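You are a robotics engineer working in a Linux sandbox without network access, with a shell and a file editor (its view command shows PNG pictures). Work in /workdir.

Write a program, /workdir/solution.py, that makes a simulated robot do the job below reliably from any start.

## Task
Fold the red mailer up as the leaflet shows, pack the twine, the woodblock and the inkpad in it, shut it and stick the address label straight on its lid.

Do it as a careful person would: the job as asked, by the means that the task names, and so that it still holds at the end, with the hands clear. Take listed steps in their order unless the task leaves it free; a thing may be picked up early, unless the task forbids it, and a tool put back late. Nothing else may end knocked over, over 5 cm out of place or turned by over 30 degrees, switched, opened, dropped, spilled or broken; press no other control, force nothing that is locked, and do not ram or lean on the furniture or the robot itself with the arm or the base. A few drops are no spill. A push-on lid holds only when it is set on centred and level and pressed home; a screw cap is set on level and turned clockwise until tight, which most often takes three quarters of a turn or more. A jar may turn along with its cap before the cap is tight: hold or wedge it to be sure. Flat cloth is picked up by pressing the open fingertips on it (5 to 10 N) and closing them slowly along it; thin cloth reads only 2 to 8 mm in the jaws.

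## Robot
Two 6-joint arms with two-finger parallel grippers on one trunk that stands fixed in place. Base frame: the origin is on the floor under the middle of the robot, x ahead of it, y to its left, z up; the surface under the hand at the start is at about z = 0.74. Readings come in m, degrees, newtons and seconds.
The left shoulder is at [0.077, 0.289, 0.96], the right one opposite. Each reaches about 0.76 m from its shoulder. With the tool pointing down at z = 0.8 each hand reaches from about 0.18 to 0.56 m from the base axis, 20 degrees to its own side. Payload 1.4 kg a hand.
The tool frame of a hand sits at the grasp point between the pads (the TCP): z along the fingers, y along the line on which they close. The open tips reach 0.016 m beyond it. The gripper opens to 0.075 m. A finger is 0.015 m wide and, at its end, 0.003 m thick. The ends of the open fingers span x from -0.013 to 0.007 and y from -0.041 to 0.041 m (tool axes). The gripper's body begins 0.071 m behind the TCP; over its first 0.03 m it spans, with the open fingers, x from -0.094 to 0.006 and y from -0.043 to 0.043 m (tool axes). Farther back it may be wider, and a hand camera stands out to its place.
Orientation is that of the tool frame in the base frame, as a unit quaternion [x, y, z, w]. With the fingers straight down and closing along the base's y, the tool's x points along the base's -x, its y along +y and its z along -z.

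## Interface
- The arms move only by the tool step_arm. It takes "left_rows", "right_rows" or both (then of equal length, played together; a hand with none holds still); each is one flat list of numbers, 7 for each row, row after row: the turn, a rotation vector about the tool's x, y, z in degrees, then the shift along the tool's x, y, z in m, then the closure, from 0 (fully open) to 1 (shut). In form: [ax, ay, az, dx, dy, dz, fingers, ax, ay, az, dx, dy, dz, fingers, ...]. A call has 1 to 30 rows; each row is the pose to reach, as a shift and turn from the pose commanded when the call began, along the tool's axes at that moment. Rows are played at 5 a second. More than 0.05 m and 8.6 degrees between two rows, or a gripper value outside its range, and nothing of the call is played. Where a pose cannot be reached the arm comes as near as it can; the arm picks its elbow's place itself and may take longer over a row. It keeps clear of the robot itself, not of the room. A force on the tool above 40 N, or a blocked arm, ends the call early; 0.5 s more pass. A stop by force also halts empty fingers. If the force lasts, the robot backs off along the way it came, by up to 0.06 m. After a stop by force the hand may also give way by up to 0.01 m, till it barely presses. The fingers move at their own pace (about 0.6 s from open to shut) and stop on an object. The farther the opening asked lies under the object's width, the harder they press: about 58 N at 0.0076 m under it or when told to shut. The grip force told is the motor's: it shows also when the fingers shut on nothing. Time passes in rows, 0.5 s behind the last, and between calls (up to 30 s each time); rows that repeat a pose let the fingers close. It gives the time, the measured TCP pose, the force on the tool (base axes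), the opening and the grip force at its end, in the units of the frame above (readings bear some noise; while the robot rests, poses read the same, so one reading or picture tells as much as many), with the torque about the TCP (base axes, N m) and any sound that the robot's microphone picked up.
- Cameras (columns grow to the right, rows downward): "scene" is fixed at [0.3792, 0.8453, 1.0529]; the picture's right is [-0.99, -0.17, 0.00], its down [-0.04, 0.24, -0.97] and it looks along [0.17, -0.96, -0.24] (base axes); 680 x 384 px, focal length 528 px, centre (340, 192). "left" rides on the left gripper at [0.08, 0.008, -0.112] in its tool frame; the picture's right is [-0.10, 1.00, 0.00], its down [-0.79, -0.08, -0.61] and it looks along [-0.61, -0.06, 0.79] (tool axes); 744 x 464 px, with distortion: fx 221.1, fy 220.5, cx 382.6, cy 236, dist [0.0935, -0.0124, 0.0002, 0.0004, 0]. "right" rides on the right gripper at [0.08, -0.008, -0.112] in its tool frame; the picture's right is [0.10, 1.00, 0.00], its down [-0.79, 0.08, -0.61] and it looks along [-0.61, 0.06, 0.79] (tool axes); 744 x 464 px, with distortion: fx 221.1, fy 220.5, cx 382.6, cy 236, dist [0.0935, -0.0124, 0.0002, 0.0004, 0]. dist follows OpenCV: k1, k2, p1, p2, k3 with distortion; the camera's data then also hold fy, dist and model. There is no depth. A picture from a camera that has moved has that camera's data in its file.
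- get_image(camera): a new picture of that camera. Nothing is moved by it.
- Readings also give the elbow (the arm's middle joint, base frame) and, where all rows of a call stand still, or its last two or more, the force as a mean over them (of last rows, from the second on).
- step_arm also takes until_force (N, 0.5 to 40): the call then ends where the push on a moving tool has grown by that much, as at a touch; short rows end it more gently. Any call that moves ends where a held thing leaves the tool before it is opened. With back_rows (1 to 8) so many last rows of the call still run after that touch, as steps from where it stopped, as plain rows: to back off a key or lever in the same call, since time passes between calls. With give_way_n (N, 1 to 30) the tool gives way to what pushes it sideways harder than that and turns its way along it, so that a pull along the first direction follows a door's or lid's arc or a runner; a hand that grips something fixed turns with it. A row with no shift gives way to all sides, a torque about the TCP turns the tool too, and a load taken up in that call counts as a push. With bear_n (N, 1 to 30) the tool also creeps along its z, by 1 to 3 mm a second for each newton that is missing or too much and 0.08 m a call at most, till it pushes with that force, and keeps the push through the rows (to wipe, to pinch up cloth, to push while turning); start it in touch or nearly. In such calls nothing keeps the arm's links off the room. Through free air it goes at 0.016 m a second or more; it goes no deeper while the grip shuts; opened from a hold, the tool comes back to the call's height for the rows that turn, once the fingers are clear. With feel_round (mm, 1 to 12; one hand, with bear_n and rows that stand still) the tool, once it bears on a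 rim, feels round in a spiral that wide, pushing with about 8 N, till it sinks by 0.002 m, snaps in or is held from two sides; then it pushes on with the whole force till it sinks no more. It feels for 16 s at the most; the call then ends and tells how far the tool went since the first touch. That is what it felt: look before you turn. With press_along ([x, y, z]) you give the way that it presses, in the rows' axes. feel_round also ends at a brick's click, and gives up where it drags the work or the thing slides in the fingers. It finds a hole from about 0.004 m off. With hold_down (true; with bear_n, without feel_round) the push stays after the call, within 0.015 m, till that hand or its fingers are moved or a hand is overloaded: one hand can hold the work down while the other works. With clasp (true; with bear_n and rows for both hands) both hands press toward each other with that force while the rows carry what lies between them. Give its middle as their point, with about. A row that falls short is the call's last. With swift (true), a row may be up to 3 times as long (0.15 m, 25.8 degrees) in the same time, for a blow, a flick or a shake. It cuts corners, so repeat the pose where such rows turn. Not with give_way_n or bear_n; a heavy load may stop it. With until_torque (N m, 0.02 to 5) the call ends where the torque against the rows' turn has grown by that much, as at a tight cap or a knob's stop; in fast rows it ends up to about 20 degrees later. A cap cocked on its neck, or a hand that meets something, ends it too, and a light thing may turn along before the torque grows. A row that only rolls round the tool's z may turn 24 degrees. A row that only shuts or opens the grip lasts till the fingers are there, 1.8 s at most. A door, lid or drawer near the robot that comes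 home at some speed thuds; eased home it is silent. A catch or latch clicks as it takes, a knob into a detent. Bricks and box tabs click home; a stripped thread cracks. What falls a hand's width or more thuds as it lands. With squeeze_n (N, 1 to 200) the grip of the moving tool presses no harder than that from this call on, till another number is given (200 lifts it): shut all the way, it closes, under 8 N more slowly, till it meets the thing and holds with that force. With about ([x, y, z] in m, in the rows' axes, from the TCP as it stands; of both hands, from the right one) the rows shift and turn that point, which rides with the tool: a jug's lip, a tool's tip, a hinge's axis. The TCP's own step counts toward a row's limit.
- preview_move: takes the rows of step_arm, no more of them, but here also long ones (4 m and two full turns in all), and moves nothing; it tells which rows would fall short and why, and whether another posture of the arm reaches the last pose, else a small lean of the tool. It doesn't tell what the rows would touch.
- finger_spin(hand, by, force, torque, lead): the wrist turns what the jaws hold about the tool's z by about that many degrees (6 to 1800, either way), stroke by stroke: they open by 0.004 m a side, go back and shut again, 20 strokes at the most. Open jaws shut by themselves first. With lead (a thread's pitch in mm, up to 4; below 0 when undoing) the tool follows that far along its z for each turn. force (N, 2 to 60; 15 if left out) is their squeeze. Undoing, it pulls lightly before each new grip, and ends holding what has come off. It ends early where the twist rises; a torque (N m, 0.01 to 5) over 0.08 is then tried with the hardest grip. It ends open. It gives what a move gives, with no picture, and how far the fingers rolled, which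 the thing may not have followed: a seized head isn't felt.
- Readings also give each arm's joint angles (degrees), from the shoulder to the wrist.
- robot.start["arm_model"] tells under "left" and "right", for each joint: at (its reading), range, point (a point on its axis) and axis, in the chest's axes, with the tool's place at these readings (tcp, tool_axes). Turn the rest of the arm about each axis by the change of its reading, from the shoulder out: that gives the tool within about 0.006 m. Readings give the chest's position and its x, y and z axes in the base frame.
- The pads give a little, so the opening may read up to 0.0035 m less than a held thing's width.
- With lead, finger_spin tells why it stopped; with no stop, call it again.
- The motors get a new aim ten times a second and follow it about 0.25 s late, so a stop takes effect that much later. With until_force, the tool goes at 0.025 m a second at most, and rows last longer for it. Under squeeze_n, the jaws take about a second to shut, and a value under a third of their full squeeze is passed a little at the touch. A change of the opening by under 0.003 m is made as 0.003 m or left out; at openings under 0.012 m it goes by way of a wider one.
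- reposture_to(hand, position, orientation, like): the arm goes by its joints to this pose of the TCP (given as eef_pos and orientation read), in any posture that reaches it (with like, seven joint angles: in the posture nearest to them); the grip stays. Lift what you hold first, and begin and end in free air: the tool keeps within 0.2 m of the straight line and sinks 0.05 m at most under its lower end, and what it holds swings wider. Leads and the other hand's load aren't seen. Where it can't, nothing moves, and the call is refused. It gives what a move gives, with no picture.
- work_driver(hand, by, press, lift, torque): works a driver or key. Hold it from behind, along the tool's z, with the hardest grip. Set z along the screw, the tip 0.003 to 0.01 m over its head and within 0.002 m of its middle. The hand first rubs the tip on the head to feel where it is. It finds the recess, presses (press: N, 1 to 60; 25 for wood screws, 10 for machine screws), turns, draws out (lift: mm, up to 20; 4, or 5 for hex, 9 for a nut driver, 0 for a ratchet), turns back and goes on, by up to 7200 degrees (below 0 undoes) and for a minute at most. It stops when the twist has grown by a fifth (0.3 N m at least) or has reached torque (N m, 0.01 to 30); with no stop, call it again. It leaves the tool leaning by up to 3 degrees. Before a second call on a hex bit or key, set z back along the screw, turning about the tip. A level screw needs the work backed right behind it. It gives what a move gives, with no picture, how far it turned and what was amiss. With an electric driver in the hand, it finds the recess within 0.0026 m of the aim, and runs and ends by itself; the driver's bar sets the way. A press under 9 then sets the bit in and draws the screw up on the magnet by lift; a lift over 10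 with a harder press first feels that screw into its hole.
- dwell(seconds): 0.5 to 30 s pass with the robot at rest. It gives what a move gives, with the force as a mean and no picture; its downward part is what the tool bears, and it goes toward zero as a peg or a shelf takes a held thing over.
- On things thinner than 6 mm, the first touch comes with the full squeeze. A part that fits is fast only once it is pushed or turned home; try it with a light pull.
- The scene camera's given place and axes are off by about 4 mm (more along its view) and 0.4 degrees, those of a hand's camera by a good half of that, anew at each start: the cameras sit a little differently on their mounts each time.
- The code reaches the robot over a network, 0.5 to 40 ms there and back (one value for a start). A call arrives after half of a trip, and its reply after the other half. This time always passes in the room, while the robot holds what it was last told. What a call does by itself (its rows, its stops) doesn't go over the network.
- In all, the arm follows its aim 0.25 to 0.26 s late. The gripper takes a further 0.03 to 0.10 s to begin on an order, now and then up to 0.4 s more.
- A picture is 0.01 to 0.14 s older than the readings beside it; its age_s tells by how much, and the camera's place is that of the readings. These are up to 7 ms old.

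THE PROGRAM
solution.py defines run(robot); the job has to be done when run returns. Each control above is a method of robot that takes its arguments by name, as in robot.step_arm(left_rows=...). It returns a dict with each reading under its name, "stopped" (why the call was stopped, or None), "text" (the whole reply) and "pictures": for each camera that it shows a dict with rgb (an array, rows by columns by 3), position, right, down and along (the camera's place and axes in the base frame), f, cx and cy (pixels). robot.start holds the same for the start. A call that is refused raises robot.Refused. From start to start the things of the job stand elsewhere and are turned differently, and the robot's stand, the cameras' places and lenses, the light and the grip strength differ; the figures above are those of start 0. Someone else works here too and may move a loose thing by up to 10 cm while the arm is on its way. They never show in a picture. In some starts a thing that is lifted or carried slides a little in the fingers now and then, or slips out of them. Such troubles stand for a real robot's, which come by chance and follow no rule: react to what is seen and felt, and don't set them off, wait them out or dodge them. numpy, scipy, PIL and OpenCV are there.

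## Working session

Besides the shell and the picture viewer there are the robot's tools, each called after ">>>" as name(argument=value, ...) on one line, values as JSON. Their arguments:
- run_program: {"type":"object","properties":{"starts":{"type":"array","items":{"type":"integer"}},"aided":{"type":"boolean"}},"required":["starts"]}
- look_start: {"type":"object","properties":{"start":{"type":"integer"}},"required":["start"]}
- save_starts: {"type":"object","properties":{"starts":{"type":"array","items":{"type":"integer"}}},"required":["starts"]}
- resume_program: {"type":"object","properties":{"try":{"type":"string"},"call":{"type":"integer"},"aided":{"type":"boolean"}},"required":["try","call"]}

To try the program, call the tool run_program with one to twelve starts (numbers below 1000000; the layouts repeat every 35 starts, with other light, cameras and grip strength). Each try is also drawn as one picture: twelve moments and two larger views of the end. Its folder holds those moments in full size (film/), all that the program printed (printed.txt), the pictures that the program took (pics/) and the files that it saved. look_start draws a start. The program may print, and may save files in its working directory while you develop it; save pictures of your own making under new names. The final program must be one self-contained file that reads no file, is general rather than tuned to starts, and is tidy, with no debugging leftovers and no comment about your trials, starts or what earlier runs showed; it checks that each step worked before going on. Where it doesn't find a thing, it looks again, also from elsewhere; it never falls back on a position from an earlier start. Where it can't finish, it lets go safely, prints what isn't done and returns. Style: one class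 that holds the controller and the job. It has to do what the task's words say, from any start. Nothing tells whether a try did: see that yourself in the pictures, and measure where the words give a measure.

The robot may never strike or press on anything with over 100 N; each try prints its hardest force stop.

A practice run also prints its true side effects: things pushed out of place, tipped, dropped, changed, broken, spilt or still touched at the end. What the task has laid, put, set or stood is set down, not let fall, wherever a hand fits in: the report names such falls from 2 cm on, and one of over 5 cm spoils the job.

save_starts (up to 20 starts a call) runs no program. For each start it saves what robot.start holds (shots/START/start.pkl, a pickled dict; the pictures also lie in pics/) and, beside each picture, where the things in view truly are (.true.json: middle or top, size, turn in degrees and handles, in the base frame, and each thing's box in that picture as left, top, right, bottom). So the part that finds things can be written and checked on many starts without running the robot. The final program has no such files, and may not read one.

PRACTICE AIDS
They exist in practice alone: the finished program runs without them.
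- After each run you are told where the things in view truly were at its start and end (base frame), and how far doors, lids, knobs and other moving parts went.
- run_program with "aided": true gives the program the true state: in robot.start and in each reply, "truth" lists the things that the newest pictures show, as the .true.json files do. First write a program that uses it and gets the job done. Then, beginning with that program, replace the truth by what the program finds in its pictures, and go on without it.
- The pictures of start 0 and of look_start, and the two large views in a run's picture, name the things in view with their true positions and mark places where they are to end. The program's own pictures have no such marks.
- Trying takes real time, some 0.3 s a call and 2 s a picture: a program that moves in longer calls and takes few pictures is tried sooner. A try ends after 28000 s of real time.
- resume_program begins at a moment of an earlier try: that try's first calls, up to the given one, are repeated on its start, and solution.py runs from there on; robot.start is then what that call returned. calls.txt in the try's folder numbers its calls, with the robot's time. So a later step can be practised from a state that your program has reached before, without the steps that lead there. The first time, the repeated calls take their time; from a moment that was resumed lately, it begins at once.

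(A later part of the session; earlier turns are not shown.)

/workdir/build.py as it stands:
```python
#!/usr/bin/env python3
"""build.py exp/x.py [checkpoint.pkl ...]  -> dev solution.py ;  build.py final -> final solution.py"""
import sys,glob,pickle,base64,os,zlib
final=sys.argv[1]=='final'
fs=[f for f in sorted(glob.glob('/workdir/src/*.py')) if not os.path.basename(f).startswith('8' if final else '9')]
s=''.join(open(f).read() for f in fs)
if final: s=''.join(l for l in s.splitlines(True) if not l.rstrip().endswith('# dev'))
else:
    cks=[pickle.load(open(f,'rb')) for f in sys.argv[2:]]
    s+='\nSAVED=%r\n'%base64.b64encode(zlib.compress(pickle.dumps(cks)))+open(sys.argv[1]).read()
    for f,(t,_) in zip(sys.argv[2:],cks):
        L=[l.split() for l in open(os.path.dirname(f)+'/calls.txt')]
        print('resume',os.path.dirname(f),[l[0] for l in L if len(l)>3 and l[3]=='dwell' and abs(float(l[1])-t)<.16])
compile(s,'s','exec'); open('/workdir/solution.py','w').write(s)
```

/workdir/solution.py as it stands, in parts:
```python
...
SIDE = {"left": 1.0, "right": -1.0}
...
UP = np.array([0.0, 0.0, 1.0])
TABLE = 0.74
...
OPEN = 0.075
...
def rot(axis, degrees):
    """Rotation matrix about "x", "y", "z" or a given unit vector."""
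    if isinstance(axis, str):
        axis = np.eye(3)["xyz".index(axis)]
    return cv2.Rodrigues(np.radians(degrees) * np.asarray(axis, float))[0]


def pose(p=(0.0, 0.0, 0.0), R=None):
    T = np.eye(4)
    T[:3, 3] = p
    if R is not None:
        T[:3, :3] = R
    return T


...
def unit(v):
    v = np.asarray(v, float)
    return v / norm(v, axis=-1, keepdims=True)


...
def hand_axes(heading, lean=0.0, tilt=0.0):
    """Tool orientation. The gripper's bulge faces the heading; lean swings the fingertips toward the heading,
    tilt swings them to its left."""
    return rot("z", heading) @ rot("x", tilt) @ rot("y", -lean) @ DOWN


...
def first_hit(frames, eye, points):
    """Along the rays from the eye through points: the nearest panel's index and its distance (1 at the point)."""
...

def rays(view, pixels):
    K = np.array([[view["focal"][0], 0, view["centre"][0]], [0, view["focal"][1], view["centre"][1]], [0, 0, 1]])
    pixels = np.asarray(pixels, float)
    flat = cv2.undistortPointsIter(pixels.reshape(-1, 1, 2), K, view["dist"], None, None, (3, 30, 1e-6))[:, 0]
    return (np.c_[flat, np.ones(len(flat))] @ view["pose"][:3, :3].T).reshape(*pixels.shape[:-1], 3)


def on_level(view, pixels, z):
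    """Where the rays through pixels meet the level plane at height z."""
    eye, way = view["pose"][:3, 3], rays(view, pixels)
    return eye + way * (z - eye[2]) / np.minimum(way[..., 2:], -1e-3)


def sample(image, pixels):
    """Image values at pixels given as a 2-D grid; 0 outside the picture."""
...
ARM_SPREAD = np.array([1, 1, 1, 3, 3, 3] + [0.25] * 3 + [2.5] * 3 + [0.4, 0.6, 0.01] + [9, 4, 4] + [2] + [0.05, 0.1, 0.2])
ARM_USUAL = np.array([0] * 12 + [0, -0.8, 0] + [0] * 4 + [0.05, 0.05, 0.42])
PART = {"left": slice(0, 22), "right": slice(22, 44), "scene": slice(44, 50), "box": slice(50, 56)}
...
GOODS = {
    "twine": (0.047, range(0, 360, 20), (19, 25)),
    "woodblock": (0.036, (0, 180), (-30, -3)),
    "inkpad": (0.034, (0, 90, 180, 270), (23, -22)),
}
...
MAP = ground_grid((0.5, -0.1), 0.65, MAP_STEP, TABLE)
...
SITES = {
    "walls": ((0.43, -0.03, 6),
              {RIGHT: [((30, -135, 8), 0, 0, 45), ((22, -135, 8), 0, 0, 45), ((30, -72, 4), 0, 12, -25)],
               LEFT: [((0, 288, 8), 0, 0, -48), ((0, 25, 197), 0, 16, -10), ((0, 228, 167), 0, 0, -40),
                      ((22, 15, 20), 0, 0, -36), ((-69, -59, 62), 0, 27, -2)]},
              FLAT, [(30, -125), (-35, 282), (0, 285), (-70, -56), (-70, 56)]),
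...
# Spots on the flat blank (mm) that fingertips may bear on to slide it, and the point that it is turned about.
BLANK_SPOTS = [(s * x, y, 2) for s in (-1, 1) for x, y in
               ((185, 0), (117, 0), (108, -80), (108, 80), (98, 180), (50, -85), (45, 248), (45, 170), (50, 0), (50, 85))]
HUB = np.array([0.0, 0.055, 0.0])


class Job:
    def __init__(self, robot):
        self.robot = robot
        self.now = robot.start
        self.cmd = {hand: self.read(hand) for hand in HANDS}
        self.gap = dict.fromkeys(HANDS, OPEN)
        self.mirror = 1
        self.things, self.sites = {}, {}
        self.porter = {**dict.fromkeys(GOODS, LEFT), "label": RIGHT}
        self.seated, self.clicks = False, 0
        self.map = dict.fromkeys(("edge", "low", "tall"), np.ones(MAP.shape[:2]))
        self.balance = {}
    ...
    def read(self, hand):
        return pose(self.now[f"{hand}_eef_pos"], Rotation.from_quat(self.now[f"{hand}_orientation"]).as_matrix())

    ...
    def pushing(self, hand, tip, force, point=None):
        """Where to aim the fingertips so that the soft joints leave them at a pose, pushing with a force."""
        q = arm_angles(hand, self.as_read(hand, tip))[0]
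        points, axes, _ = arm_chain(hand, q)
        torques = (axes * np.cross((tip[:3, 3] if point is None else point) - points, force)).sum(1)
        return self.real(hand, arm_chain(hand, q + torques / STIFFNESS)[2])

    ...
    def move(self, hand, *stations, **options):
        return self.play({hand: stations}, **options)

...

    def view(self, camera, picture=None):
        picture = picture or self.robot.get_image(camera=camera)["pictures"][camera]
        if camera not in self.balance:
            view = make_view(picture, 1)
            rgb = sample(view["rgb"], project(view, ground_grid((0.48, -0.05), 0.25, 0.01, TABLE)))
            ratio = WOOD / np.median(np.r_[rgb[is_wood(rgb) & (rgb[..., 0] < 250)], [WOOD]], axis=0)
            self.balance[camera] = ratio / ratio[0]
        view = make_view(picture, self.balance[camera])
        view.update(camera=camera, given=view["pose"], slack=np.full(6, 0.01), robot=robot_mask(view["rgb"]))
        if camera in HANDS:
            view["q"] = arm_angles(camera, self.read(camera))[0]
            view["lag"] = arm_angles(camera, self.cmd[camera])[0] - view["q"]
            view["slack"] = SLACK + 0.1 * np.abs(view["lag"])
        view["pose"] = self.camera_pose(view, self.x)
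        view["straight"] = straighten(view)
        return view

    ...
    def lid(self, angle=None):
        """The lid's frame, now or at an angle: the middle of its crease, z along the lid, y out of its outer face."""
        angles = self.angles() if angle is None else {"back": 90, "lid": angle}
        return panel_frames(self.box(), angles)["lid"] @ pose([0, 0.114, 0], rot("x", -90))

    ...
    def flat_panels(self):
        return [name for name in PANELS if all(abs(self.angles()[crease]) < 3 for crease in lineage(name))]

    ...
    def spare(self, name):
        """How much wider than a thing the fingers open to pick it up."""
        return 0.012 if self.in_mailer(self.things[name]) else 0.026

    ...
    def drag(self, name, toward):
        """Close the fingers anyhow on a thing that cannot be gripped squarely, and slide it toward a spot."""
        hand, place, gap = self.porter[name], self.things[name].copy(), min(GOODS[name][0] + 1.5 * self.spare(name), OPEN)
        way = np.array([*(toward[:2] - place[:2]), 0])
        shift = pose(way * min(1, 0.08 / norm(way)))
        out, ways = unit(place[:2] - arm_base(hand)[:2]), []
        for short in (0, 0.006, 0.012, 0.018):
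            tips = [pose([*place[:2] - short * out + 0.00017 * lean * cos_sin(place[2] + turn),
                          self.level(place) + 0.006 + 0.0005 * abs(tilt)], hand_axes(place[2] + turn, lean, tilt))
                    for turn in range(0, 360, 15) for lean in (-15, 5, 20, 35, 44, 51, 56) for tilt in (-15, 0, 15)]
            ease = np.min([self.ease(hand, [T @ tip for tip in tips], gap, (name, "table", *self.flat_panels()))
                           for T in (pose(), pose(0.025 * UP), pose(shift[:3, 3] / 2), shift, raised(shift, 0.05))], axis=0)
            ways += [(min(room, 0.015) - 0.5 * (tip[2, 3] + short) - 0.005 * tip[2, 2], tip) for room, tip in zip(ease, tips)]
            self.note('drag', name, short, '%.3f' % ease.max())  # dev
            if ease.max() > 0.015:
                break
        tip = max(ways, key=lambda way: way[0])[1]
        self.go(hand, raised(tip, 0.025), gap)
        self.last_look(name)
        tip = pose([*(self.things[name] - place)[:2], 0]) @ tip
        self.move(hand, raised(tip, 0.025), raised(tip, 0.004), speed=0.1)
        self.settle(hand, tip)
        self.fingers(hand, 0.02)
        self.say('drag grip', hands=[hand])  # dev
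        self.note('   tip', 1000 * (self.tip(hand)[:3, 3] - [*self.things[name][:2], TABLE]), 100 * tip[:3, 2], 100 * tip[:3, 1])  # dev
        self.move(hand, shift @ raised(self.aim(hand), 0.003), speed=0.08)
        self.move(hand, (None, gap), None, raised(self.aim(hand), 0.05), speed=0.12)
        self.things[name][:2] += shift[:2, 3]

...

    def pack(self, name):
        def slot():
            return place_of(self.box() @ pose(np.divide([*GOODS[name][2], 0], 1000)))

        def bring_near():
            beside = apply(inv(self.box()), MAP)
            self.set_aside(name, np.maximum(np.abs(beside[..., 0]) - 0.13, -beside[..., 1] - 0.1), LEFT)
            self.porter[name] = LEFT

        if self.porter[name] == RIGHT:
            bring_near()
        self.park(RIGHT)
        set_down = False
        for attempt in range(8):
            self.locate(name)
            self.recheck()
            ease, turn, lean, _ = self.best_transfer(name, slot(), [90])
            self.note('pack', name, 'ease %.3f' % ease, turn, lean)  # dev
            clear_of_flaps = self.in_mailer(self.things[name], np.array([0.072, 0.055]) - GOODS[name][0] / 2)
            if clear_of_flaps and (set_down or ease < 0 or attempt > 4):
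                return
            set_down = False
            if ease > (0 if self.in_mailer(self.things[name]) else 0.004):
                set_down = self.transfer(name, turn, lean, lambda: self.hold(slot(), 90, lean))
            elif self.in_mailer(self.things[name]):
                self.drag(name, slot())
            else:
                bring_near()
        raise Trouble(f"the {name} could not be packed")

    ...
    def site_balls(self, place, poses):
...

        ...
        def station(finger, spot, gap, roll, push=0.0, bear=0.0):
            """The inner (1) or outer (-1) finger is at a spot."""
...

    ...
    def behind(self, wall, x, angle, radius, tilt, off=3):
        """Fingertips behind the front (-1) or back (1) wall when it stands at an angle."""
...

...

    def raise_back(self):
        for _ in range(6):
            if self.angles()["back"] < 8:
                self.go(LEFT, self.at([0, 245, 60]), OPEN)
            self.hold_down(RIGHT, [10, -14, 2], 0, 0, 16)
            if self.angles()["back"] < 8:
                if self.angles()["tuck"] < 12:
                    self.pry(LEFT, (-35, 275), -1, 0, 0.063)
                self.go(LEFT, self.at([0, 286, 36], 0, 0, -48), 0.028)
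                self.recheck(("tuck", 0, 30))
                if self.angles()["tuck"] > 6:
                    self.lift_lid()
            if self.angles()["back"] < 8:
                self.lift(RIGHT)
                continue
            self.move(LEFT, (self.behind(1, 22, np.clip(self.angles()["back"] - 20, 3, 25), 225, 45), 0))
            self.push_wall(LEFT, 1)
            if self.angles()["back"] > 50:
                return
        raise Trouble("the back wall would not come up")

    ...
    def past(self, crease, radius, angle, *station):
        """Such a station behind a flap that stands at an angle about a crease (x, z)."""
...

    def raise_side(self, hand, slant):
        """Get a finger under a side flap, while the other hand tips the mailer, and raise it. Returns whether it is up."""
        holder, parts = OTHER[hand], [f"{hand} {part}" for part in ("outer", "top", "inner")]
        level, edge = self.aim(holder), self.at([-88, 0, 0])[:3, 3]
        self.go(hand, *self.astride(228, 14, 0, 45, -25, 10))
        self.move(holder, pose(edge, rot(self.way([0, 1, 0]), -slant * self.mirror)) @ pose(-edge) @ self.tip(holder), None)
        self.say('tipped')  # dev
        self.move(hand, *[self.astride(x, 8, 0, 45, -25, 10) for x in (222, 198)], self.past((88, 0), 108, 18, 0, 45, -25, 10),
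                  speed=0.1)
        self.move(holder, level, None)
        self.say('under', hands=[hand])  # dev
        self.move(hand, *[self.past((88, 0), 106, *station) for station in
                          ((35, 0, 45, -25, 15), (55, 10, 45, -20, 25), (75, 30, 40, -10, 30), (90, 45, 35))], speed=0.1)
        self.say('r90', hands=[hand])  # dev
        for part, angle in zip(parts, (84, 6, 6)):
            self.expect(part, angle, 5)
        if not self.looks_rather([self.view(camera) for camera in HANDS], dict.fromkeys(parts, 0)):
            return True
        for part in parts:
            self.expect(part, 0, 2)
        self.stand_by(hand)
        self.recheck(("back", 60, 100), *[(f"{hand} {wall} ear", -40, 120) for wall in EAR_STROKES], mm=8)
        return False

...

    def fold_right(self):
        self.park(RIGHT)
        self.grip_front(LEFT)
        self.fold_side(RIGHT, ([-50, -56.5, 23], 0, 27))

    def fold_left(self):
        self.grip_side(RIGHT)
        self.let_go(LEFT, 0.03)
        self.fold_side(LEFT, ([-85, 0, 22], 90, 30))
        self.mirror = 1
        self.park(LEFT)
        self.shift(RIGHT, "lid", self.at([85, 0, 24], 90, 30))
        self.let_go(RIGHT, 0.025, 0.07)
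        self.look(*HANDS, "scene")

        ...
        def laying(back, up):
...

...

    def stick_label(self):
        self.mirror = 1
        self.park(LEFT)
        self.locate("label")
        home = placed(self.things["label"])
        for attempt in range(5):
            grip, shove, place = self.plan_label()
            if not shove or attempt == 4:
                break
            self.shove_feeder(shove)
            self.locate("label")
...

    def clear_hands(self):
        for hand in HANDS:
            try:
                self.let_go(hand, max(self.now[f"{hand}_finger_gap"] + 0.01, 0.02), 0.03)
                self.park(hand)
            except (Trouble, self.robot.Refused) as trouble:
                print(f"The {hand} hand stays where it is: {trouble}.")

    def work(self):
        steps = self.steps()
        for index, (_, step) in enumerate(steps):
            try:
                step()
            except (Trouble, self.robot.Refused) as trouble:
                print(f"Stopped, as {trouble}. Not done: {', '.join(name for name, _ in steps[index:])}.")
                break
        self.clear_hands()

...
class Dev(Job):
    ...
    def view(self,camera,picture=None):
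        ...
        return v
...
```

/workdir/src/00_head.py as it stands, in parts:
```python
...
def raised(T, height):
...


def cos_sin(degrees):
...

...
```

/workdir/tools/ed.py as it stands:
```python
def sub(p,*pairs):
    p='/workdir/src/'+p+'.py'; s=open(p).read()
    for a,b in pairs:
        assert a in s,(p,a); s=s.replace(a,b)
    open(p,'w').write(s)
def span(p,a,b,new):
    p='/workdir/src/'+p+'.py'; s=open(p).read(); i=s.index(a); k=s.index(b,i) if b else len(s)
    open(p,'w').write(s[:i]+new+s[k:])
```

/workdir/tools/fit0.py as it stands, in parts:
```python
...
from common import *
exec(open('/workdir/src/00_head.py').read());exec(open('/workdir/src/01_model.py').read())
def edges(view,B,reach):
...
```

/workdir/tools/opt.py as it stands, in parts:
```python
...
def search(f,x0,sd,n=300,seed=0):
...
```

```bash
cd /workdir && python3 build.py final && wc solution.py && awk 'length>120{print NR": "length": "$0}' solution.py | cut -c1-150; python3 -m pyflakes solution.py 2>&1 | head; python3 - <<'E'
import re,ast
s=open('/workdir/solution.py').read()
t=ast.parse(s)
names=[n.name for n in ast.walk(t) if isinstance(n,ast.FunctionDef)]+[x.id for n in t.body if isinstance(n,ast.Assign) for tg in n.targets for x in ast.walk(tg) if isinstance(x,ast.Name)]
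print([n for n in names if len(re.findall(r'\b'+n+r'\b',s))<2])
for f in ast.walk(t):
    if isinstance(f,ast.FunctionDef):
        st={x.id for x in ast.walk(f) if isinstance(x,ast.Name) and isinstance(x.ctx,ast.Store)}|{a.arg for a in f.args.args}
        ld={x.id for x in ast.walk(f) if isinstance(x,ast.Name) and isinstance(x.ctx,ast.Load)}
        u=st-ld-{'_','self'}
        if u: print(f.name,u)
print([f.name for f in ast.walk(t) if isinstance(f,ast.FunctionDef) and not ast.get_docstring(f) and f.end_lineno-f.lineno>5])
E
```

```text
  2132  13873 112848 solution.py
339: 122: ARM_SPREAD = np.array([1, 1, 1, 3, 3, 3] + [0.25] * 3 + [2.5] * 3 + [0.4, 0.6, 0.01] + [9, 4, 4] + [2] + [0.05, 0.1, 0.2])
633: 124:             {RIGHT: [*SIDE_POSES, ((85, 30, 34), 90, 18, 0), ((60, 0, 60), 90, 30, 0)], LEFT: [((-50, -56, 23), 0, 27, 0)]},
641: 129:                                        ((18, -36, 88), 90, 36, 0), ((24, -28, 10), 90, 18, 0), ((-55, -15, 76), 180, -60, -72)]},
647: 122:                ((185, 0), (117, 0), (108, -80), (108, 80), (98, 180), (50, -85), (45, 248), (45, 170), (50, 0), (50, 85))]
749: 124:                 # Card that gives way between the fingers, or a row that falls short, is no reason to leave the rest undone.
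750: 121:                 rest = {hand: rows[hand][played:] if hand in rows else [(begin[hand], self.gap[hand])] for hand in HANDS}
927: 122:         hits, depths = first_hit(frames, eye, points + aside * pixel[:, None] * np.array([-1.5, 1.5, 3.5])[:, None, None])
1134: 121:             support = [sum(max(likeness - 0.5, 0) for likeness, other in finds if np.hypot(*(other - place)[:2]) < 0.025)
1184: 122:         hand, place, gap = self.porter[name], self.things[name].copy(), min(GOODS[name][0] + 1.5 * self.spare(name), OPEN)
1193: 124:                            for T in (pose(), pose(0.025 * UP), pose(shift[:3, 3] / 2), shift, raised(shift, 0.05))], axis=0)
1194: 126:             ways += [(min(room, 0.015) - 0.5 * (tip[2, 3] + short) - 0.005 * tip[2, 2], tip) for room, tip in zip(ease, tips)]
1332: 121:         for cost, shift in sorted((np.sqrt(norm(shift * [0.2, 0.08, 0.0006]) * 0.01), tuple(shift)) for shift in shifts):
1363: 122:                 merit = (room.clip(None, 0.025) + 0.15 * blank_gap(box, goods - shifts[:, None]).clip(-0.02, 0.045).sum(1)
1379: 122:             return pose(point, rot(np.cross([*unit(out), 0], UP), lean) @ hand_axes(-15 * SIDE[hand], 0, -8 * SIDE[hand]))
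1438: 123:         balls = np.concatenate([self.site_balls(self.sites[name], site[1]) for name, site in SITES.items()]).reshape(-1, 4)
1467: 124:             tip = pose(spot, rim[:3, :3] @ rot("x", side * roll) @ rot("y", -lean)) @ pose([0, -finger * side * gap / 2, 0])
1472: 123:         self.move(hand, station(-1, spot, span, -8, 0, 3), None, station(-1, rim[:3, 3], span, -7, 7, 3), None, speed=0.05)
1474: 126:         self.move(hand, station(1, spot, span, -3, 8, 6), station(1, spot, span, -2, 9, 18), None, (None, span - 0.004), None)
1523: 125:         self.move(hand, (self.at([22, 104 * wall, 12], 0, 0, -44 * wall), 0), self.at([22, 84 * wall, 15], 0, 0, -44 * wall),
1569: 123:         self.move(LEFT, *[self.pushing(LEFT, self.behind(1, 0, angle, radius, tilt) @ pose(R=rot("y", (45 - angle) / 3.5)),
1606: 128:             self.play({hand: [self.behind(wall, 22, self.angles()[name] - 12, 46, 44)] for name, (hand, wall) in walls.items()})
1613: 122:             self.play({hand: [self.behind(wall, 22, *station) for station in ((135, 47, 36), (105, 50, 40), (50, 80, 44))]
1707: 123:         """Get a finger under a side flap, while the other hand tips the mailer, and raise it. Returns whether it is up."""
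1711: 124:         self.move(holder, pose(edge, rot(self.way([0, 1, 0]), -slant * self.mirror)) @ pose(-edge) @ self.tip(holder), None)
1712: 127:         self.move(hand, *[self.astride(x, 8, 0, 45, -25, 10) for x in (222, 198)], self.past((88, 0), 108, 18, 0, 45, -25, 10),
1716: 121:                           ((35, 0, 45, -25, 15), (55, 10, 45, -20, 25), (75, 30, 40, -10, 30), (90, 45, 35))], speed=0.1)
1870: 121:         self.move(LEFT, *[self.pushing(LEFT, self.lid(angle) @ grip, -4 * UP) for angle in (20, 32, 44, 55)], speed=0.06)
1873: 123:         """Fold the tuck flap and lower the lid while a finger holds the flap in. Returns whether it is behind the wall."""
1885: 126:             self.play({LEFT: [goal @ inv(held()) @ self.aim(LEFT)], RIGHT: [self.ahead(RIGHT, self.at_tuck(tuck, 31, goal))]},
1933: 122:             self.move(RIGHT, on_top(72), on_top(80), on_top(90), self.pushing(RIGHT, on_top(91), -force * UP), speed=0.05)
1959: 122:         cost = np.add.outer(0.008 * (shoves > 0), 0.006 * (places != here).any(1) + 0.00002 * np.abs(places - here)[:, 2])
1968: 127:             return min(0.002 * self.margin(RIGHT, tip), block_gap(bulk, *TRUNK).min(), (bulk[:, 2] - bulk[:, 3]).min() - TABLE,
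1977: 128:             merit = np.minimum.outer(taking, laying).clip(None, 0.024) - cost - 0.0003 * (45 - grip[2]) - 0.00012 * abs(grip[1])
1990: 125:         self.move(RIGHT, before, self.pushing(RIGHT, pose((abs(far) + 0.035) * along) @ touch, 12 * along), None, speed=0.04)
2039: 123:         self.move(RIGHT, *[trim @ laying(*station) for station in ((0.62, 0.72), (0.76, 0.5), (0.88, 0.27), (0.94, 0.12))],
python3.13: No module named pyflakes
['on_level', '__init__']
['__init__', 'view', 'pack', 'raise_back', 'fold_left', 'stick_label', 'steps', 'clear_hands', 'work', 'laying_room']
```

```bash
cd /workdir && cp -r src bak/src_096 && cp solution.py /tmp/before.py && cat > /tmp/wrap.py <<'E'
import glob,re,io,tokenize
def rewrap(path):
    L=open(path).read().split('\n'); changed=True
    out=[]; stack=[]
    i=0
    while i<len(L):
        l=L[i]
        if len(l)>120 and not l.rstrip().endswith('# dev') and '"""' not in l and not l.strip().startswith('#'):
            st=list(stack); cands=[]; q=None
            for k,c in enumerate(l):
                if q:
                    if c==q: q=None
                    continue
                if c in '"\'': q=c
                elif c in '([{': st.append(k+1)
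                elif c in ')]}': st.pop()
                elif c==' ' and st and k<=120 and k>len(l)-len(l.lstrip())+10:
                    rest=l[k+1:]
                    kind=0 if rest.startswith(('for ','if ')) else 1 if l[k-1]==',' and not re.search(r'for [\w, ()*]*$',l[:k]) else 2 if rest.startswith(('+ ','- ','@ ')) else None
                    if kind is not None and st[-1]+len(rest)<=120: cands.append((len(st),kind,-k,st[-1]))
            if cands:
                _,_,k,ind=min(cands); k=-k
                L[i:i+1]=[l[:k],' '*ind+l[k+1:]]; print(L[i]); print(L[i+1]); l=L[i]
            else: print('??',l)
        q=None
        if '"""' not in l and not l.strip().startswith('#'):
            for k,c in enumerate(l.split('  # ')[0]):
                if q:
                    if c==q: q=None
                elif c in '"\'': q=c
                elif c in '([{': stack.append(k+1)
                elif c in ')]}' and stack: stack.pop()
        i+=1
    open(path,'w').write('\n'.join(L))
for f in sorted(glob.glob('/workdir/src/*.py')):
    if '/8' not in f: rewrap(f)
E
python3 - <<'E'
import sys
sys.path.insert(0,'tools')
from ed import *
sub('02_state',('ARM_SPREAD = np.array([1, 1, 1, 3, 3, 3] + [0.25] * 3 + [2.5] * 3 + [0.4, 0.6, 0.01] + [9, 4, 4] + [2] + [0.05, 0.1, 0.2])','ARM_SPREAD = np.r_[[1, 1, 1, 3, 3, 3], [0.25] * 3, [2.5] * 3, [0.4, 0.6, 0.01], [9, 4, 4], [2], [0.05, 0.1, 0.2]]'),
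 ('ARM_USUAL = np.array([0] * 12 + [0, -0.8, 0] + [0] * 4 + [0.05, 0.05, 0.42])','ARM_USUAL = np.r_[[0] * 12, [0, -0.8, 0], [0] * 4, [0.05, 0.05, 0.42]]'))
sub('01_model',('''def on_level(view, pixels, z):
    """Where the rays through pixels meet the level plane at height z."""
    eye, way = view["pose"][:3, 3], rays(view, pixels)
    return eye + way * (z - eye[2]) / np.minimum(way[..., 2:], -1e-3)


''',''),('''def rays(view, pixels):
    K = np.array([[view["focal"][0], 0, view["centre"][0]], [0, view["focal"][1], view["centre"][1]], [0, 0, 1]])
    pixels = np.asarray(pixels, float)
    flat = cv2.undistortPointsIter(pixels.reshape(-1, 1, 2), K, view["dist"], None, None, (3, 30, 1e-6))[:, 0]
    return (np.c_[flat, np.ones(len(flat))] @ view["pose"][:3, :3].T).reshape(*pixels.shape[:-1], 3)


''',''))
sub('10_core',('# Card that gives way between the fingers, or a row that falls short, is no reason to leave the rest undone.','# Card that gives way between the fingers, or a row that falls short, is no reason to stop.'))
sub('30_fold',('"""Get a finger under a side flap, while the other hand tips the mailer, and raise it. Returns whether it is up."""','"""Tip the mailer with the other hand, get a finger under a side flap and raise it. Returns whether it is up."""'),
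('''            tip = pose(spot, rim[:3, :3] @ rot("x", side * roll) @ rot("y", -lean)) @ pose([0, -finger * side * gap / 2, 0])
''','''            turn = rim[:3, :3] @ rot("x", side * roll) @ rot("y", -lean)
            tip = pose(spot, turn) @ pose([0, -finger * side * gap / 2, 0])
'''),('''        self.move(holder, pose(edge, rot(self.way([0, 1, 0]), -slant * self.mirror)) @ pose(-edge) @ self.tip(holder), None)
''','''        tipping = pose(edge, rot(self.way([0, 1, 0]), -slant * self.mirror)) @ pose(-edge)
        self.move(holder, tipping @ self.tip(holder), None)
'''),('''        self.move(hand, *[self.past((88, 0), 106, *station) for station in
                          ((35, 0, 45, -25, 15), (55, 10, 45, -20, 25), (75, 30, 40, -10, 30), (90, 45, 35))], speed=0.1)
''','''        stations = (35, 0, 45, -25, 15), (55, 10, 45, -20, 25), (75, 30, 40, -10, 30), (90, 45, 35)
        self.move(hand, *[self.past((88, 0), 106, *station) for station in stations], speed=0.1)
'''),('''    def raise_back(self):
''','''    def raise_back(self):
        """Pry the tuck flap up, lift the back wall by it and fold the wall up from behind."""
'''),('''    def fold_right(self):
''','''    def fold_right(self):
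        """Fold the right side while the left hand holds the front wall."""
'''),('''    def fold_left(self):
''','''    def fold_left(self):
        """Fold the left side while the right hand holds the finished one, and set the box ready for packing."""
'''))
sub('50_shut',('"""Fold the tuck flap and lower the lid while a finger holds the flap in. Returns whether it is behind the wall."""','"""Fold the tuck flap and lower the lid while a finger holds the flap in. Returns whether it went in."""'),
('''            merit = np.minimum.outer(taking, laying).clip(None, 0.024) - cost - 0.0003 * (45 - grip[2]) - 0.00012 * abs(grip[1])
''','''            awkward = 0.0003 * (45 - grip[2]) + 0.00012 * abs(grip[1])
            merit = np.minimum.outer(taking, laying).clip(None, 0.024) - cost - awkward
'''),('''    def stick_label(self):
''','''    def stick_label(self):
        """Bring feeder and mailer into reach, lay the label on the lid, dab it down and put the feeder back."""
'''))
sub('25_goods',('''        hand, place, gap = self.porter[name], self.things[name].copy(), min(GOODS[name][0] + 1.5 * self.spare(name), OPEN)
''','''        hand, place = self.porter[name], self.things[name].copy()
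        gap = min(GOODS[name][0] + 1.5 * self.spare(name), OPEN)
'''),('''    def pack(self, name):
''','''    def pack(self, name):
        """Set a thing down in its slot, and see that it lies clear of the flaps that come down with the lid."""
'''))
sub('27_site',('''        balls = np.concatenate([self.site_balls(self.sites[name], site[1]) for name, site in SITES.items()]).reshape(-1, 4)
        low = [norm(MAP[..., :2] - (x, y), axis=-1) - r for x, y, z, r in balls if z - r < TABLE + 0.026]
''','''        balls = np.concatenate([self.site_balls(self.sites[name], site[1]) for name, site in SITES.items()])
        low = [norm(MAP[..., :2] - (x, y), axis=-1) - r for x, y, z, r in balls.reshape(-1, 4) if z - r < TABLE + 0.026]
'''),('''        for cost, shift in sorted((np.sqrt(norm(shift * [0.2, 0.08, 0.0006]) * 0.01), tuple(shift)) for shift in shifts):
''','''        costs = [np.sqrt(norm(shift * [0.2, 0.08, 0.0006]) * 0.01) for shift in shifts]
        for cost, shift in sorted(zip(costs, map(tuple, shifts))):
'''),('''            return pose(point, rot(np.cross([*unit(out), 0], UP), lean) @ hand_axes(-15 * SIDE[hand], 0, -8 * SIDE[hand]))
''','''            upright = hand_axes(-15 * SIDE[hand], 0, -8 * SIDE[hand])
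            return pose(point, rot(np.cross([*unit(out), 0], UP), lean) @ upright)
'''))
sub('70_work',('''    def clear_hands(self):
''','''    def clear_hands(self):
        """Let go of everything and take both hands away."""
'''),('''    def work(self):
''','''    def work(self):
        """Do the steps in order, as far as they succeed."""
'''),('''            except (Trouble, self.robot.Refused) as trouble:
                print(f"Stopped''','''            except (Trouble, self.robot.Refused, ValueError, cv2.error) as trouble:
                print(f"Stopped'''))
E
python3 /tmp/wrap.py; python3 build.py final;  awk 'length>120{print NR": "length": "$0}' solution.py | cut -c1-150; grep -n "rays\|on_level" -r tools/*.py src | head -5
```

```text
            {RIGHT: [*SIDE_POSES, ((85, 30, 34), 90, 18, 0), ((60, 0, 60), 90, 30, 0)],
             LEFT: [((-50, -56, 23), 0, 27, 0)]},
                                       ((18, -36, 88), 90, 36, 0), ((24, -28, 10), 90, 18, 0),
                                       ((-55, -15, 76), 180, -60, -72)]},
               ((185, 0), (117, 0), (108, -80), (108, 80), (98, 180), (50, -85), (45, 248), (45, 170), (50, 0),
                (50, 85))]
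                rest = {hand: rows[hand][played:] if hand in rows else [(begin[hand], self.gap[hand])]
                        for hand in HANDS}
        hits, depths = first_hit(frames, eye,
                                 points + aside * pixel[:, None] * np.array([-1.5, 1.5, 3.5])[:, None, None])
            support = [sum(max(likeness - 0.5, 0) for likeness, other in finds
                           if np.hypot(*(other - place)[:2]) < 0.025)
                           for T in (pose(), pose(0.025 * UP), pose(shift[:3, 3] / 2), shift, raised(shift, 0.05))],
                          axis=0)
            ways += [(min(room, 0.015) - 0.5 * (tip[2, 3] + short) - 0.005 * tip[2, 2], tip)
                     for room, tip in zip(ease, tips)]
                merit = (room.clip(None, 0.025)
                         + 0.15 * blank_gap(box, goods - shifts[:, None]).clip(-0.02, 0.045).sum(1)
        self.move(hand, station(-1, spot, span, -8, 0, 3), None, station(-1, rim[:3, 3], span, -7, 7, 3), None,
                  speed=0.05)
        self.move(hand, station(1, spot, span, -3, 8, 6), station(1, spot, span, -2, 9, 18), None, (None, span - 0.004),
                  None)
        self.move(hand, (self.at([22, 104 * wall, 12], 0, 0, -44 * wall), 0),
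                  self.at([22, 84 * wall, 15], 0, 0, -44 * wall),
        self.move(LEFT,
                  *[self.pushing(LEFT, self.behind(1, 0, angle, radius, tilt) @ pose(R=rot("y", (45 - angle) / 3.5)),
            self.play({hand: [self.behind(wall, 22, self.angles()[name] - 12, 46, 44)]
                       for name, (hand, wall) in walls.items()})
            self.play({hand: [self.behind(wall, 22, *station)
                              for station in ((135, 47, 36), (105, 50, 40), (50, 80, 44))]
        self.move(hand, *[self.astride(x, 8, 0, 45, -25, 10) for x in (222, 198)],
                  self.past((88, 0), 108, 18, 0, 45, -25, 10),
        self.move(LEFT, *[self.pushing(LEFT, self.lid(angle) @ grip, -4 * UP) for angle in (20, 32, 44, 55)],
                  speed=0.06)
            self.play({LEFT: [goal @ inv(held()) @ self.aim(LEFT)],
                       RIGHT: [self.ahead(RIGHT, self.at_tuck(tuck, 31, goal))]},
            self.move(RIGHT, on_top(72), on_top(80), on_top(90), self.pushing(RIGHT, on_top(91), -force * UP),
                      speed=0.05)
        cost = np.add.outer(0.008 * (shoves > 0),
                            0.006 * (places != here).any(1) + 0.00002 * np.abs(places - here)[:, 2])
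            return min(0.002 * self.margin(RIGHT, tip), block_gap(bulk, *TRUNK).min(),
                       (bulk[:, 2] - bulk[:, 3]).min() - TABLE,
        self.move(RIGHT, before, self.pushing(RIGHT, pose((abs(far) + 0.035) * along) @ touch, 12 * along), None,
                  speed=0.04)
        self.move(RIGHT,
                  *[trim @ laying(*station) for station in ((0.62, 0.72), (0.76, 0.5), (0.88, 0.27), (0.94, 0.12))],
tools/common.py:22:    X=np.stack(np.broadcast_arrays(xs[:,None],ys[None],z),-1)
src/01_model.py:100:    """Along the rays from the eye through points: the nearest panel's index and its distance (1 at the point)."""
```

```bash
cd /workdir && python3 - <<'E'
import sys
sys.path.insert(0,'tools')
from ed import *
sub('05_plan',('''BLANK_SPOTS = [(s * x, y, 2) for s in (-1, 1) for x, y in
               ((185, 0), (117, 0), (108, -80), (108, 80), (98, 180), (50, -85), (45, 248), (45, 170), (50, 0),
                (50, 85))]''','''BLANK_SPOTS = [(s * x, y, 2) for s in (-1, 1) for x, y in ((185, 0), (117, 0), (108, -80), (108, 80), (98, 180),
                                                           (50, -85), (45, 248), (45, 170), (50, 0), (50, 85))]'''))
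sub('10_core',('''        hits, depths = first_hit(frames, eye,
                                 points + aside * pixel[:, None] * np.array([-1.5, 1.5, 3.5])[:, None, None])
''','''        beside = points + aside * pixel[:, None] * np.array([-1.5, 1.5, 3.5])[:, None, None]
        hits, depths = first_hit(frames, eye, beside)
'''),('''    def view(self, camera, picture=None):
''','''    def view(self, camera, picture=None):
        """A picture with its colours balanced on the table's wood, and the camera's estimated pose."""
'''),('''class Job:
''','''class Job:
    """The controller of both arms, its estimate of them and of the mailer, and the steps of the job."""

'''))
sub('25_goods',('''            ease = np.min([self.ease(hand, [T @ tip for tip in tips], gap, (name, "table", *self.flat_panels()))
                           for T in (pose(), pose(0.025 * UP), pose(shift[:3, 3] / 2), shift, raised(shift, 0.05))],
                          axis=0)
''','''            stations = pose(), pose(0.025 * UP), pose(shift[:3, 3] / 2), shift, raised(shift, 0.05)
            ease = np.min([self.ease(hand, [T @ tip for tip in tips], gap, (name, "table", *self.flat_panels()))
                           for T in stations], axis=0)
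'''))
sub('30_fold',('''        self.move(hand, station(1, spot, span, -3, 8, 6), station(1, spot, span, -2, 9, 18), None, (None, span - 0.004),
                  None)
''','''        self.move(hand, station(1, spot, span, -3, 8, 6), station(1, spot, span, -2, 9, 18), None,
                  (None, span - 0.004), None)
'''),('''        self.move(LEFT,
                  *[self.pushing(LEFT, self.behind(1, 0, angle, radius, tilt) @ pose(R=rot("y", (45 - angle) / 3.5)),
                                       self.way([0, *4 * cos_sin(angle)]))
                          for angle, tilt in ((45, 40), (65, 28), (85, 18), (98, 10))], None, None, speed=0.1)
''','''        arc = [self.pushing(LEFT, self.behind(1, 0, angle, radius, tilt) @ pose(R=rot("y", (45 - angle) / 3.5)),
                            self.way([0, *4 * cos_sin(angle)]))
               for angle, tilt in ((45, 40), (65, 28), (85, 18), (98, 10))]
        self.move(LEFT, *arc, None, None, speed=0.1)
'''),('''                  self.past((88, 0), 108, 18, 0, 45, -25, 10),
                  speed=0.1)''','''                  self.past((88, 0), 108, 18, 0, 45, -25, 10), speed=0.1)'''))
sub('50_shut',('''        self.move(RIGHT,
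                  *[trim @ laying(*station) for station in ((0.62, 0.72), (0.76, 0.5), (0.88, 0.27), (0.94, 0.12))],
                  None, speed=0.04)
''','''        stations = (0.62, 0.72), (0.76, 0.5), (0.88, 0.27), (0.94, 0.12)
        self.move(RIGHT, *[trim @ laying(*station) for station in stations], None, speed=0.04)
'''))
s=open('src/00_head.py').read()
open('src/00_head.py','w').write('''"""Folds the red mailer, packs twine, woodblock and inkpad in it, shuts it and sticks the address label on its lid.

A model of the mailer's panels is fitted to the cameras' pictures throughout. The same fit gauges the soft arms, so that
poses are given as real fingertip poses, mostly in the mailer's own coordinates. Card springs back, so every crease is
folded far past the angle at which it is to rest.
"""
'''+s)
E
python3 build.py final;  awk 'length>120{print NR": "length": "$0}' solution.py | cut -c1-150; grep -n "dev\|note(\|say(\|seen(" solution.py | head; cp -r src bak/src_097
```

```text
(no output)
```

>>> run_program(starts=[306,300,319,325,331,337,343,349,352,361])

```text
start 306: the program ran to its end; ended at 900 s after 525 calls; force stops 0; side effects: none; picture: runs/097_start306/film.png
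truly, at the start (base frame, m): red mailer middle [0.421, 0.083, 0.741], turned -61.0 degrees; twine middle [0.221, 0.311, 0.749], turned 142.0 degrees; red mailer inside top [0.424, 0.085, 0.743], turned -61.0 degrees; woodblock middle [0.43, 0.366, 0.749], turned 90.0 degrees; inkpad middle [0.431, 0.291, 0.749], turned -20.0 degrees; address label middle [0.505, -0.259, 0.815], turned -63.0 degrees; red mailer front wall middle [0.346, 0.041, 0.741], turned to 0.0 degrees (shut 90.0, open 0.0); red mailer right front ear middle [0.401, -0.054, 0.741], turned to -0.0 degrees (shut 90.0, open 0.0); red mailer left inner wall middle [0.332, 0.241, 0.741], turned to 0.0 degrees (shut 90.0, open 0.0); red mailer left wall top middle [0.347, 0.213, 0.741], turned to 0.0 degrees (shut 90.0, open 0.0); red mailer left outer wall middle [0.363, 0.185, 0.741], turned to -0.0 degrees (shut 90.0, open 0.0); red mailer left front ear middle [0.293, 0.137, 0.741], turned to -0.0 degrees (shut 90.0, open 0.0); red mailer left back ear middle [0.44, 0.22, 0.741], turned to 0.0 degrees (shut 90.0, open 0.0); red mailer right outer wall middle [0.478, -0.02, 0.741], turned to -0.0 degrees (shut 90.0, open 0.0); red mailer right wall top middle [0.494, -0.048, 0.741], turned to 0.0 degrees (shut 90.0, open 0.0); red mailer right inner wall middle [0.51, -0.076, 0.741], turned to 0.0 degrees (shut 90.0, open 0.0)
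truly, at the end (base frame, m): red mailer middle [0.44, -0.018, 0.741], turned -53.0 degrees; address label middle [0.451, -0.032, 0.799], turned -54.0 degrees; label feeder middle [0.544, -0.24, 0.777], turned -63.0 degrees; folded red t-shirt middle [0.395, -0.545, 0.771], turned -89.0 degrees; red mailer left wall top middle [0.389, 0.05, 0.8], turned to 86.2 degrees (shut 90.0, open 0.0); folded red t-shirt middle [0.405, -0.541, 0.75], turned -91.0 degrees; red mailer left outer wall middle [0.387, 0.053, 0.771], turned to 89.5 degrees (shut 90.0, open 0.0); red mailer right wall top middle [0.492, -0.086, 0.8], turned to 88.7 degrees (shut 90.0, open 0.0); red mailer left inner wall middle [0.391, 0.047, 0.771], turned to 93.1 degrees (shut 90.0, open 0.0); red mailer front wall middle [0.395, -0.052, 0.77], turned to 89.4 degrees (shut 90.0, open 0.0); red mailer left lid wing middle [0.398, 0.04, 0.776], turned to 103.2 degrees (shut 90.0, open 0.0); red mailer tuck flap middle [0.398, -0.05, 0.769], turned to 88.0 degrees (shut 90.0, open 0.0); red mailer right outer wall middle [0.494, -0.088, 0.771], turned to 89.5 degrees (shut 90.0, open 0.0); red mailer right inner wall middle [0.489, -0.083, 0.771], turned to 90.6 degrees (shut 90.0, open 0.0); red mailer right lid wing middle [0.485, -0.075, 0.776], turned to 102.2 degrees (shut 90.0, open 0.0); red mailer lid middle [0.441, -0.017, 0.797], turned to 91.5 degrees (shut 90.0, open 0.0)
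truly, parts that move: red mailer front wall turns from 90 (shut) to 0 (open) degrees: 0 at the start, 0 to 152.9 on the way, 89.4 at the end; red mailer right front ear turns from 90 (shut) to 0 (open) degrees: -0 at the start, -44.1 to 161.6 on the way, 89.5 at the end; red mailer left inner wall turns from 90 (shut) to 0 (open) degrees: 0 at the start, 0 to 111.2 on the way, 93.1 at the end; red mailer left wall top turns from 90 (shut) to 0 (open) degrees: 0 at the start, 0 to 99.1 on the way, 86.2 at the end; red mailer left outer wall turns from 90 (shut) to 0 (open) degrees: -0 at the start, -0 to 90.5 on the way, 89.5 at the end; red mailer left front ear turns from 90 (shut) to 0 (open) degrees: -0 at the start, -44.1 to 165.3 on the way, 89.5 at the end; red mailer left back ear turns from 90 (shut) to 0 (open) degrees: 0 at the start, -50.4 to 172 on the way, 89.5 at the end; red mailer right outer wall turns from 90 (shut) to 0 (open) degrees: -0 at the start, -0 to 90.4 on the way, 89.5 at the end

start 300: the program ran to its end; ended at 970 s after 574 calls; force stops 0; side effects: none; picture: runs/097_start300/film.png
truly, at the start (base frame, m): red mailer middle [0.342, -0.207, 0.741], turned -93.0 degrees; twine middle [0.48, 0.134, 0.749], turned -164.0 degrees; red mailer inside top [0.346, -0.207, 0.743], turned -93.0 degrees; woodblock middle [0.263, 0.134, 0.749], turned -42.0 degrees; inkpad middle [0.42, 0.067, 0.749], turned 165.0 degrees; address label middle [0.237, -0.465, 0.815], turned -110.0 degrees; red mailer right outer wall middle [0.337, -0.324, 0.741], turned to -0.0 degrees (shut 90.0, open 0.0); red mailer right wall top middle [0.335, -0.356, 0.741], turned to 0.0 degrees (shut 90.0, open 0.0); red mailer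 right inner wall middle [0.334, -0.388, 0.741], turned to 0.0 degrees (shut 90.0, open 0.0); red mailer right back ear middle [0.421, -0.32, 0.741], turned to 0.0 degrees (shut 90.0, open 0.0); red mailer left inner wall middle [0.35, -0.025, 0.741], turned to 0.0 degrees (shut 90.0, open 0.0); red mailer right front ear middle [0.253, -0.313, 0.741], turned to -0.0 degrees (shut 90.0, open 0.0); label feeder middle [0.277, -0.479, 0.777], turned -110.0 degrees; red mailer left wall top middle [0.349, -0.057, 0.741], turned to 0.0 degrees (shut 90.0, open 0.0); red mailer left front ear middle [0.263, -0.093, 0.741], turned to -0.0 degrees (shut 90.0, open 0.0); red mailer left outer wall middle [0.347, -0.089, 0.741], turned to -0.0 degrees (shut 90.0, open 0.0)
truly, at the end (base frame, m): red mailer middle [0.437, -0.036, 0.741], turned -69.0 degrees; address label middle [0.442, -0.054, 0.799], turned -70.0 degrees; label feeder middle [0.281, -0.478, 0.777], turned -111.0 degrees; red mailer right wall top middle [0.467, -0.116, 0.799], turned to 92.6 degrees (shut 90.0, open 0.0); red mailer right outer wall middle [0.468, -0.119, 0.771], turned to 89.5 degrees (shut 90.0, open 0.0); red mailer right inner wall middle [0.466, -0.112, 0.771], turned to 86.7 degrees (shut 90.0, open 0.0); red mailer left wall top middle [0.407, 0.044, 0.799], turned to 92.8 degrees (shut 90.0, open 0.0); red mailer front wall middle [0.384, -0.056, 0.77], turned to 89.4 degrees (shut 90.0, open 0.0); red mailer tuck flap middle [0.387, -0.055, 0.769], turned to 88.0 degrees (shut 90.0, open 0.0); red mailer left outer wall middle [0.406, 0.047, 0.771], turned to 89.5 degrees (shut 90.0, open 0.0); red mailer left inner wall middle [0.408, 0.04, 0.771], turned to 86.5 degrees (shut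 90.0, open 0.0); red mailer lid middle [0.438, -0.036, 0.797], turned to 91.5 degrees (shut 90.0, open 0.0); red mailer left lid wing middle [0.412, 0.032, 0.776], turned to 103.1 degrees (shut 90.0, open 0.0); red mailer back wall middle [0.489, -0.016, 0.771], turned to 90.9 degrees (shut 90.0, open 0.0)
truly, parts that move: red mailer right outer wall turns from 90 (shut) to 0 (open) degrees: -0 at the start, -0 to 90.7 on the way, 89.5 at the end; red mailer right wall top turns from 90 (shut) to 0 (open) degrees: 0 at the start, 0 to 98.3 on the way, 92.6 at the end; red mailer right inner wall turns from 90 (shut) to 0 (open) degrees: 0 at the start, 0 to 111.3 on the way, 86.7 at the end; red mailer right back ear turns from 90 (shut) to 0 (open) degrees: 0 at the start, -41.5 to 159.9 on the way, 89.5 at the end; red mailer left inner wall turns from 90 (shut) to 0 (open) degrees: 0 at the start, 0 to 109.6 on the way, 86.5 at the end; red mailer right front ear turns from 90 (shut) to 0 (open) degrees: -0 at the start, -48.2 to 168.3 on the way, 89.5 at the end; red mailer left wall top turns from 90 (shut) to 0 (open) degrees: 0 at the start, 0 to 99.1 on the way, 92.8 at the end; red mailer left front ear turns from 90 (shut) to 0 (open) degrees: -0 at the start, -48.2 to 163.8 on the way, 89.5 at the end

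start 319: the program ran to its end; ended at 830 s after 492 calls; force stops 0; side effects: none; picture: runs/097_start319/film.png
truly, at the start (base frame, m): red mailer middle [0.32, -0.044, 0.741], turned -15.0 degrees; twine middle [0.479, 0.327, 0.749], turned -108.0 degrees; red mailer inside top [0.321, -0.04, 0.743], turned -15.0 degrees; woodblock middle [0.35, 0.345, 0.749], turned -159.0 degrees; inkpad middle [0.571, 0.112, 0.749], turned -79.0 degrees; address label middle [0.246, -0.386, 0.815], turned -96.0 degrees; red mailer tuck flap middle [0.383, 0.198, 0.741], turned to -0.0 degrees (shut 90.0, open 0.0); red mailer front wall middle [0.299, -0.126, 0.741], turned to 0.0 degrees (shut 90.0, open 0.0); red mailer lid middle [0.363, 0.12, 0.741], turned to -0.0 degrees (shut 90.0, open 0.0); red mailer left lid wing middle [0.268, 0.146, 0.741], turned to 0.0 degrees (shut 90.0, open 0.0); red mailer right front ear middle [0.406, -0.153, 0.741], turned to -0.0 degrees (shut 90.0, open 0.0); red mailer right outer wall middle [0.434, -0.073, 0.741], turned to -0.0 degrees (shut 90.0, open 0.0); red mailer back wall middle [0.342, 0.039, 0.741], turned to -0.0 degrees (shut 90.0, open 0.0); red mailer left front ear middle [0.193, -0.098, 0.741], turned to -0.0 degrees (shut 90.0, open 0.0); red mailer left outer wall middle [0.207, -0.014, 0.741], turned to -0.0 degrees (shut 90.0, open 0.0); red mailer right wall top middle [0.465, -0.081, 0.741], turned to 0.0 degrees (shut 90.0, open 0.0)
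truly, at the end (base frame, m): red mailer middle [0.437, -0.005, 0.741], turned -53.0 degrees; address label middle [0.446, -0.022, 0.799], turned -53.0 degrees; label feeder middle [0.291, -0.389, 0.777], turned -96.0 degrees; red mailer left wall top middle [0.386, 0.063, 0.8], turned to 88.6 degrees (shut 90.0, open 0.0); red mailer left outer wall middle [0.384, 0.066, 0.771], turned to 89.5 degrees (shut 90.0, open 0.0); red mailer left inner wall middle [0.389, 0.06, 0.771], turned to 90.7 degrees (shut 90.0, open 0.0); red mailer left lid wing middle [0.395, 0.053, 0.776], turned to 103.2 degrees (shut 90.0, open 0.0); red mailer right wall top middle [0.488, -0.074, 0.8], turned to 88.3 degrees (shut 90.0, open 0.0); red mailer front wall middle [0.392, -0.039, 0.77], turned to 89.4 degrees (shut 90.0, open 0.0); folded red t-shirt middle [0.345, -0.595, 0.771], turned -89.0 degrees; red mailer tuck flap middle [0.394, -0.037, 0.769], turned to 88.0 degrees (shut 90.0, open 0.0); red mailer right outer wall middle [0.49, -0.076, 0.771], turned to 89.5 degrees (shut 90.0, open 0.0); red mailer right inner wall middle [0.486, -0.071, 0.771], turned to 91.0 degrees (shut 90.0, open 0.0); red mailer right lid wing middle [0.481, -0.063, 0.776], turned to 101.9 degrees (shut 90.0, open 0.0); folded red t-shirt middle [0.355, -0.591, 0.75], turned -91.0 degrees; red mailer lid middle [0.438, -0.005, 0.797], turned to 91.5 degrees (shut 90.0, open 0.0)
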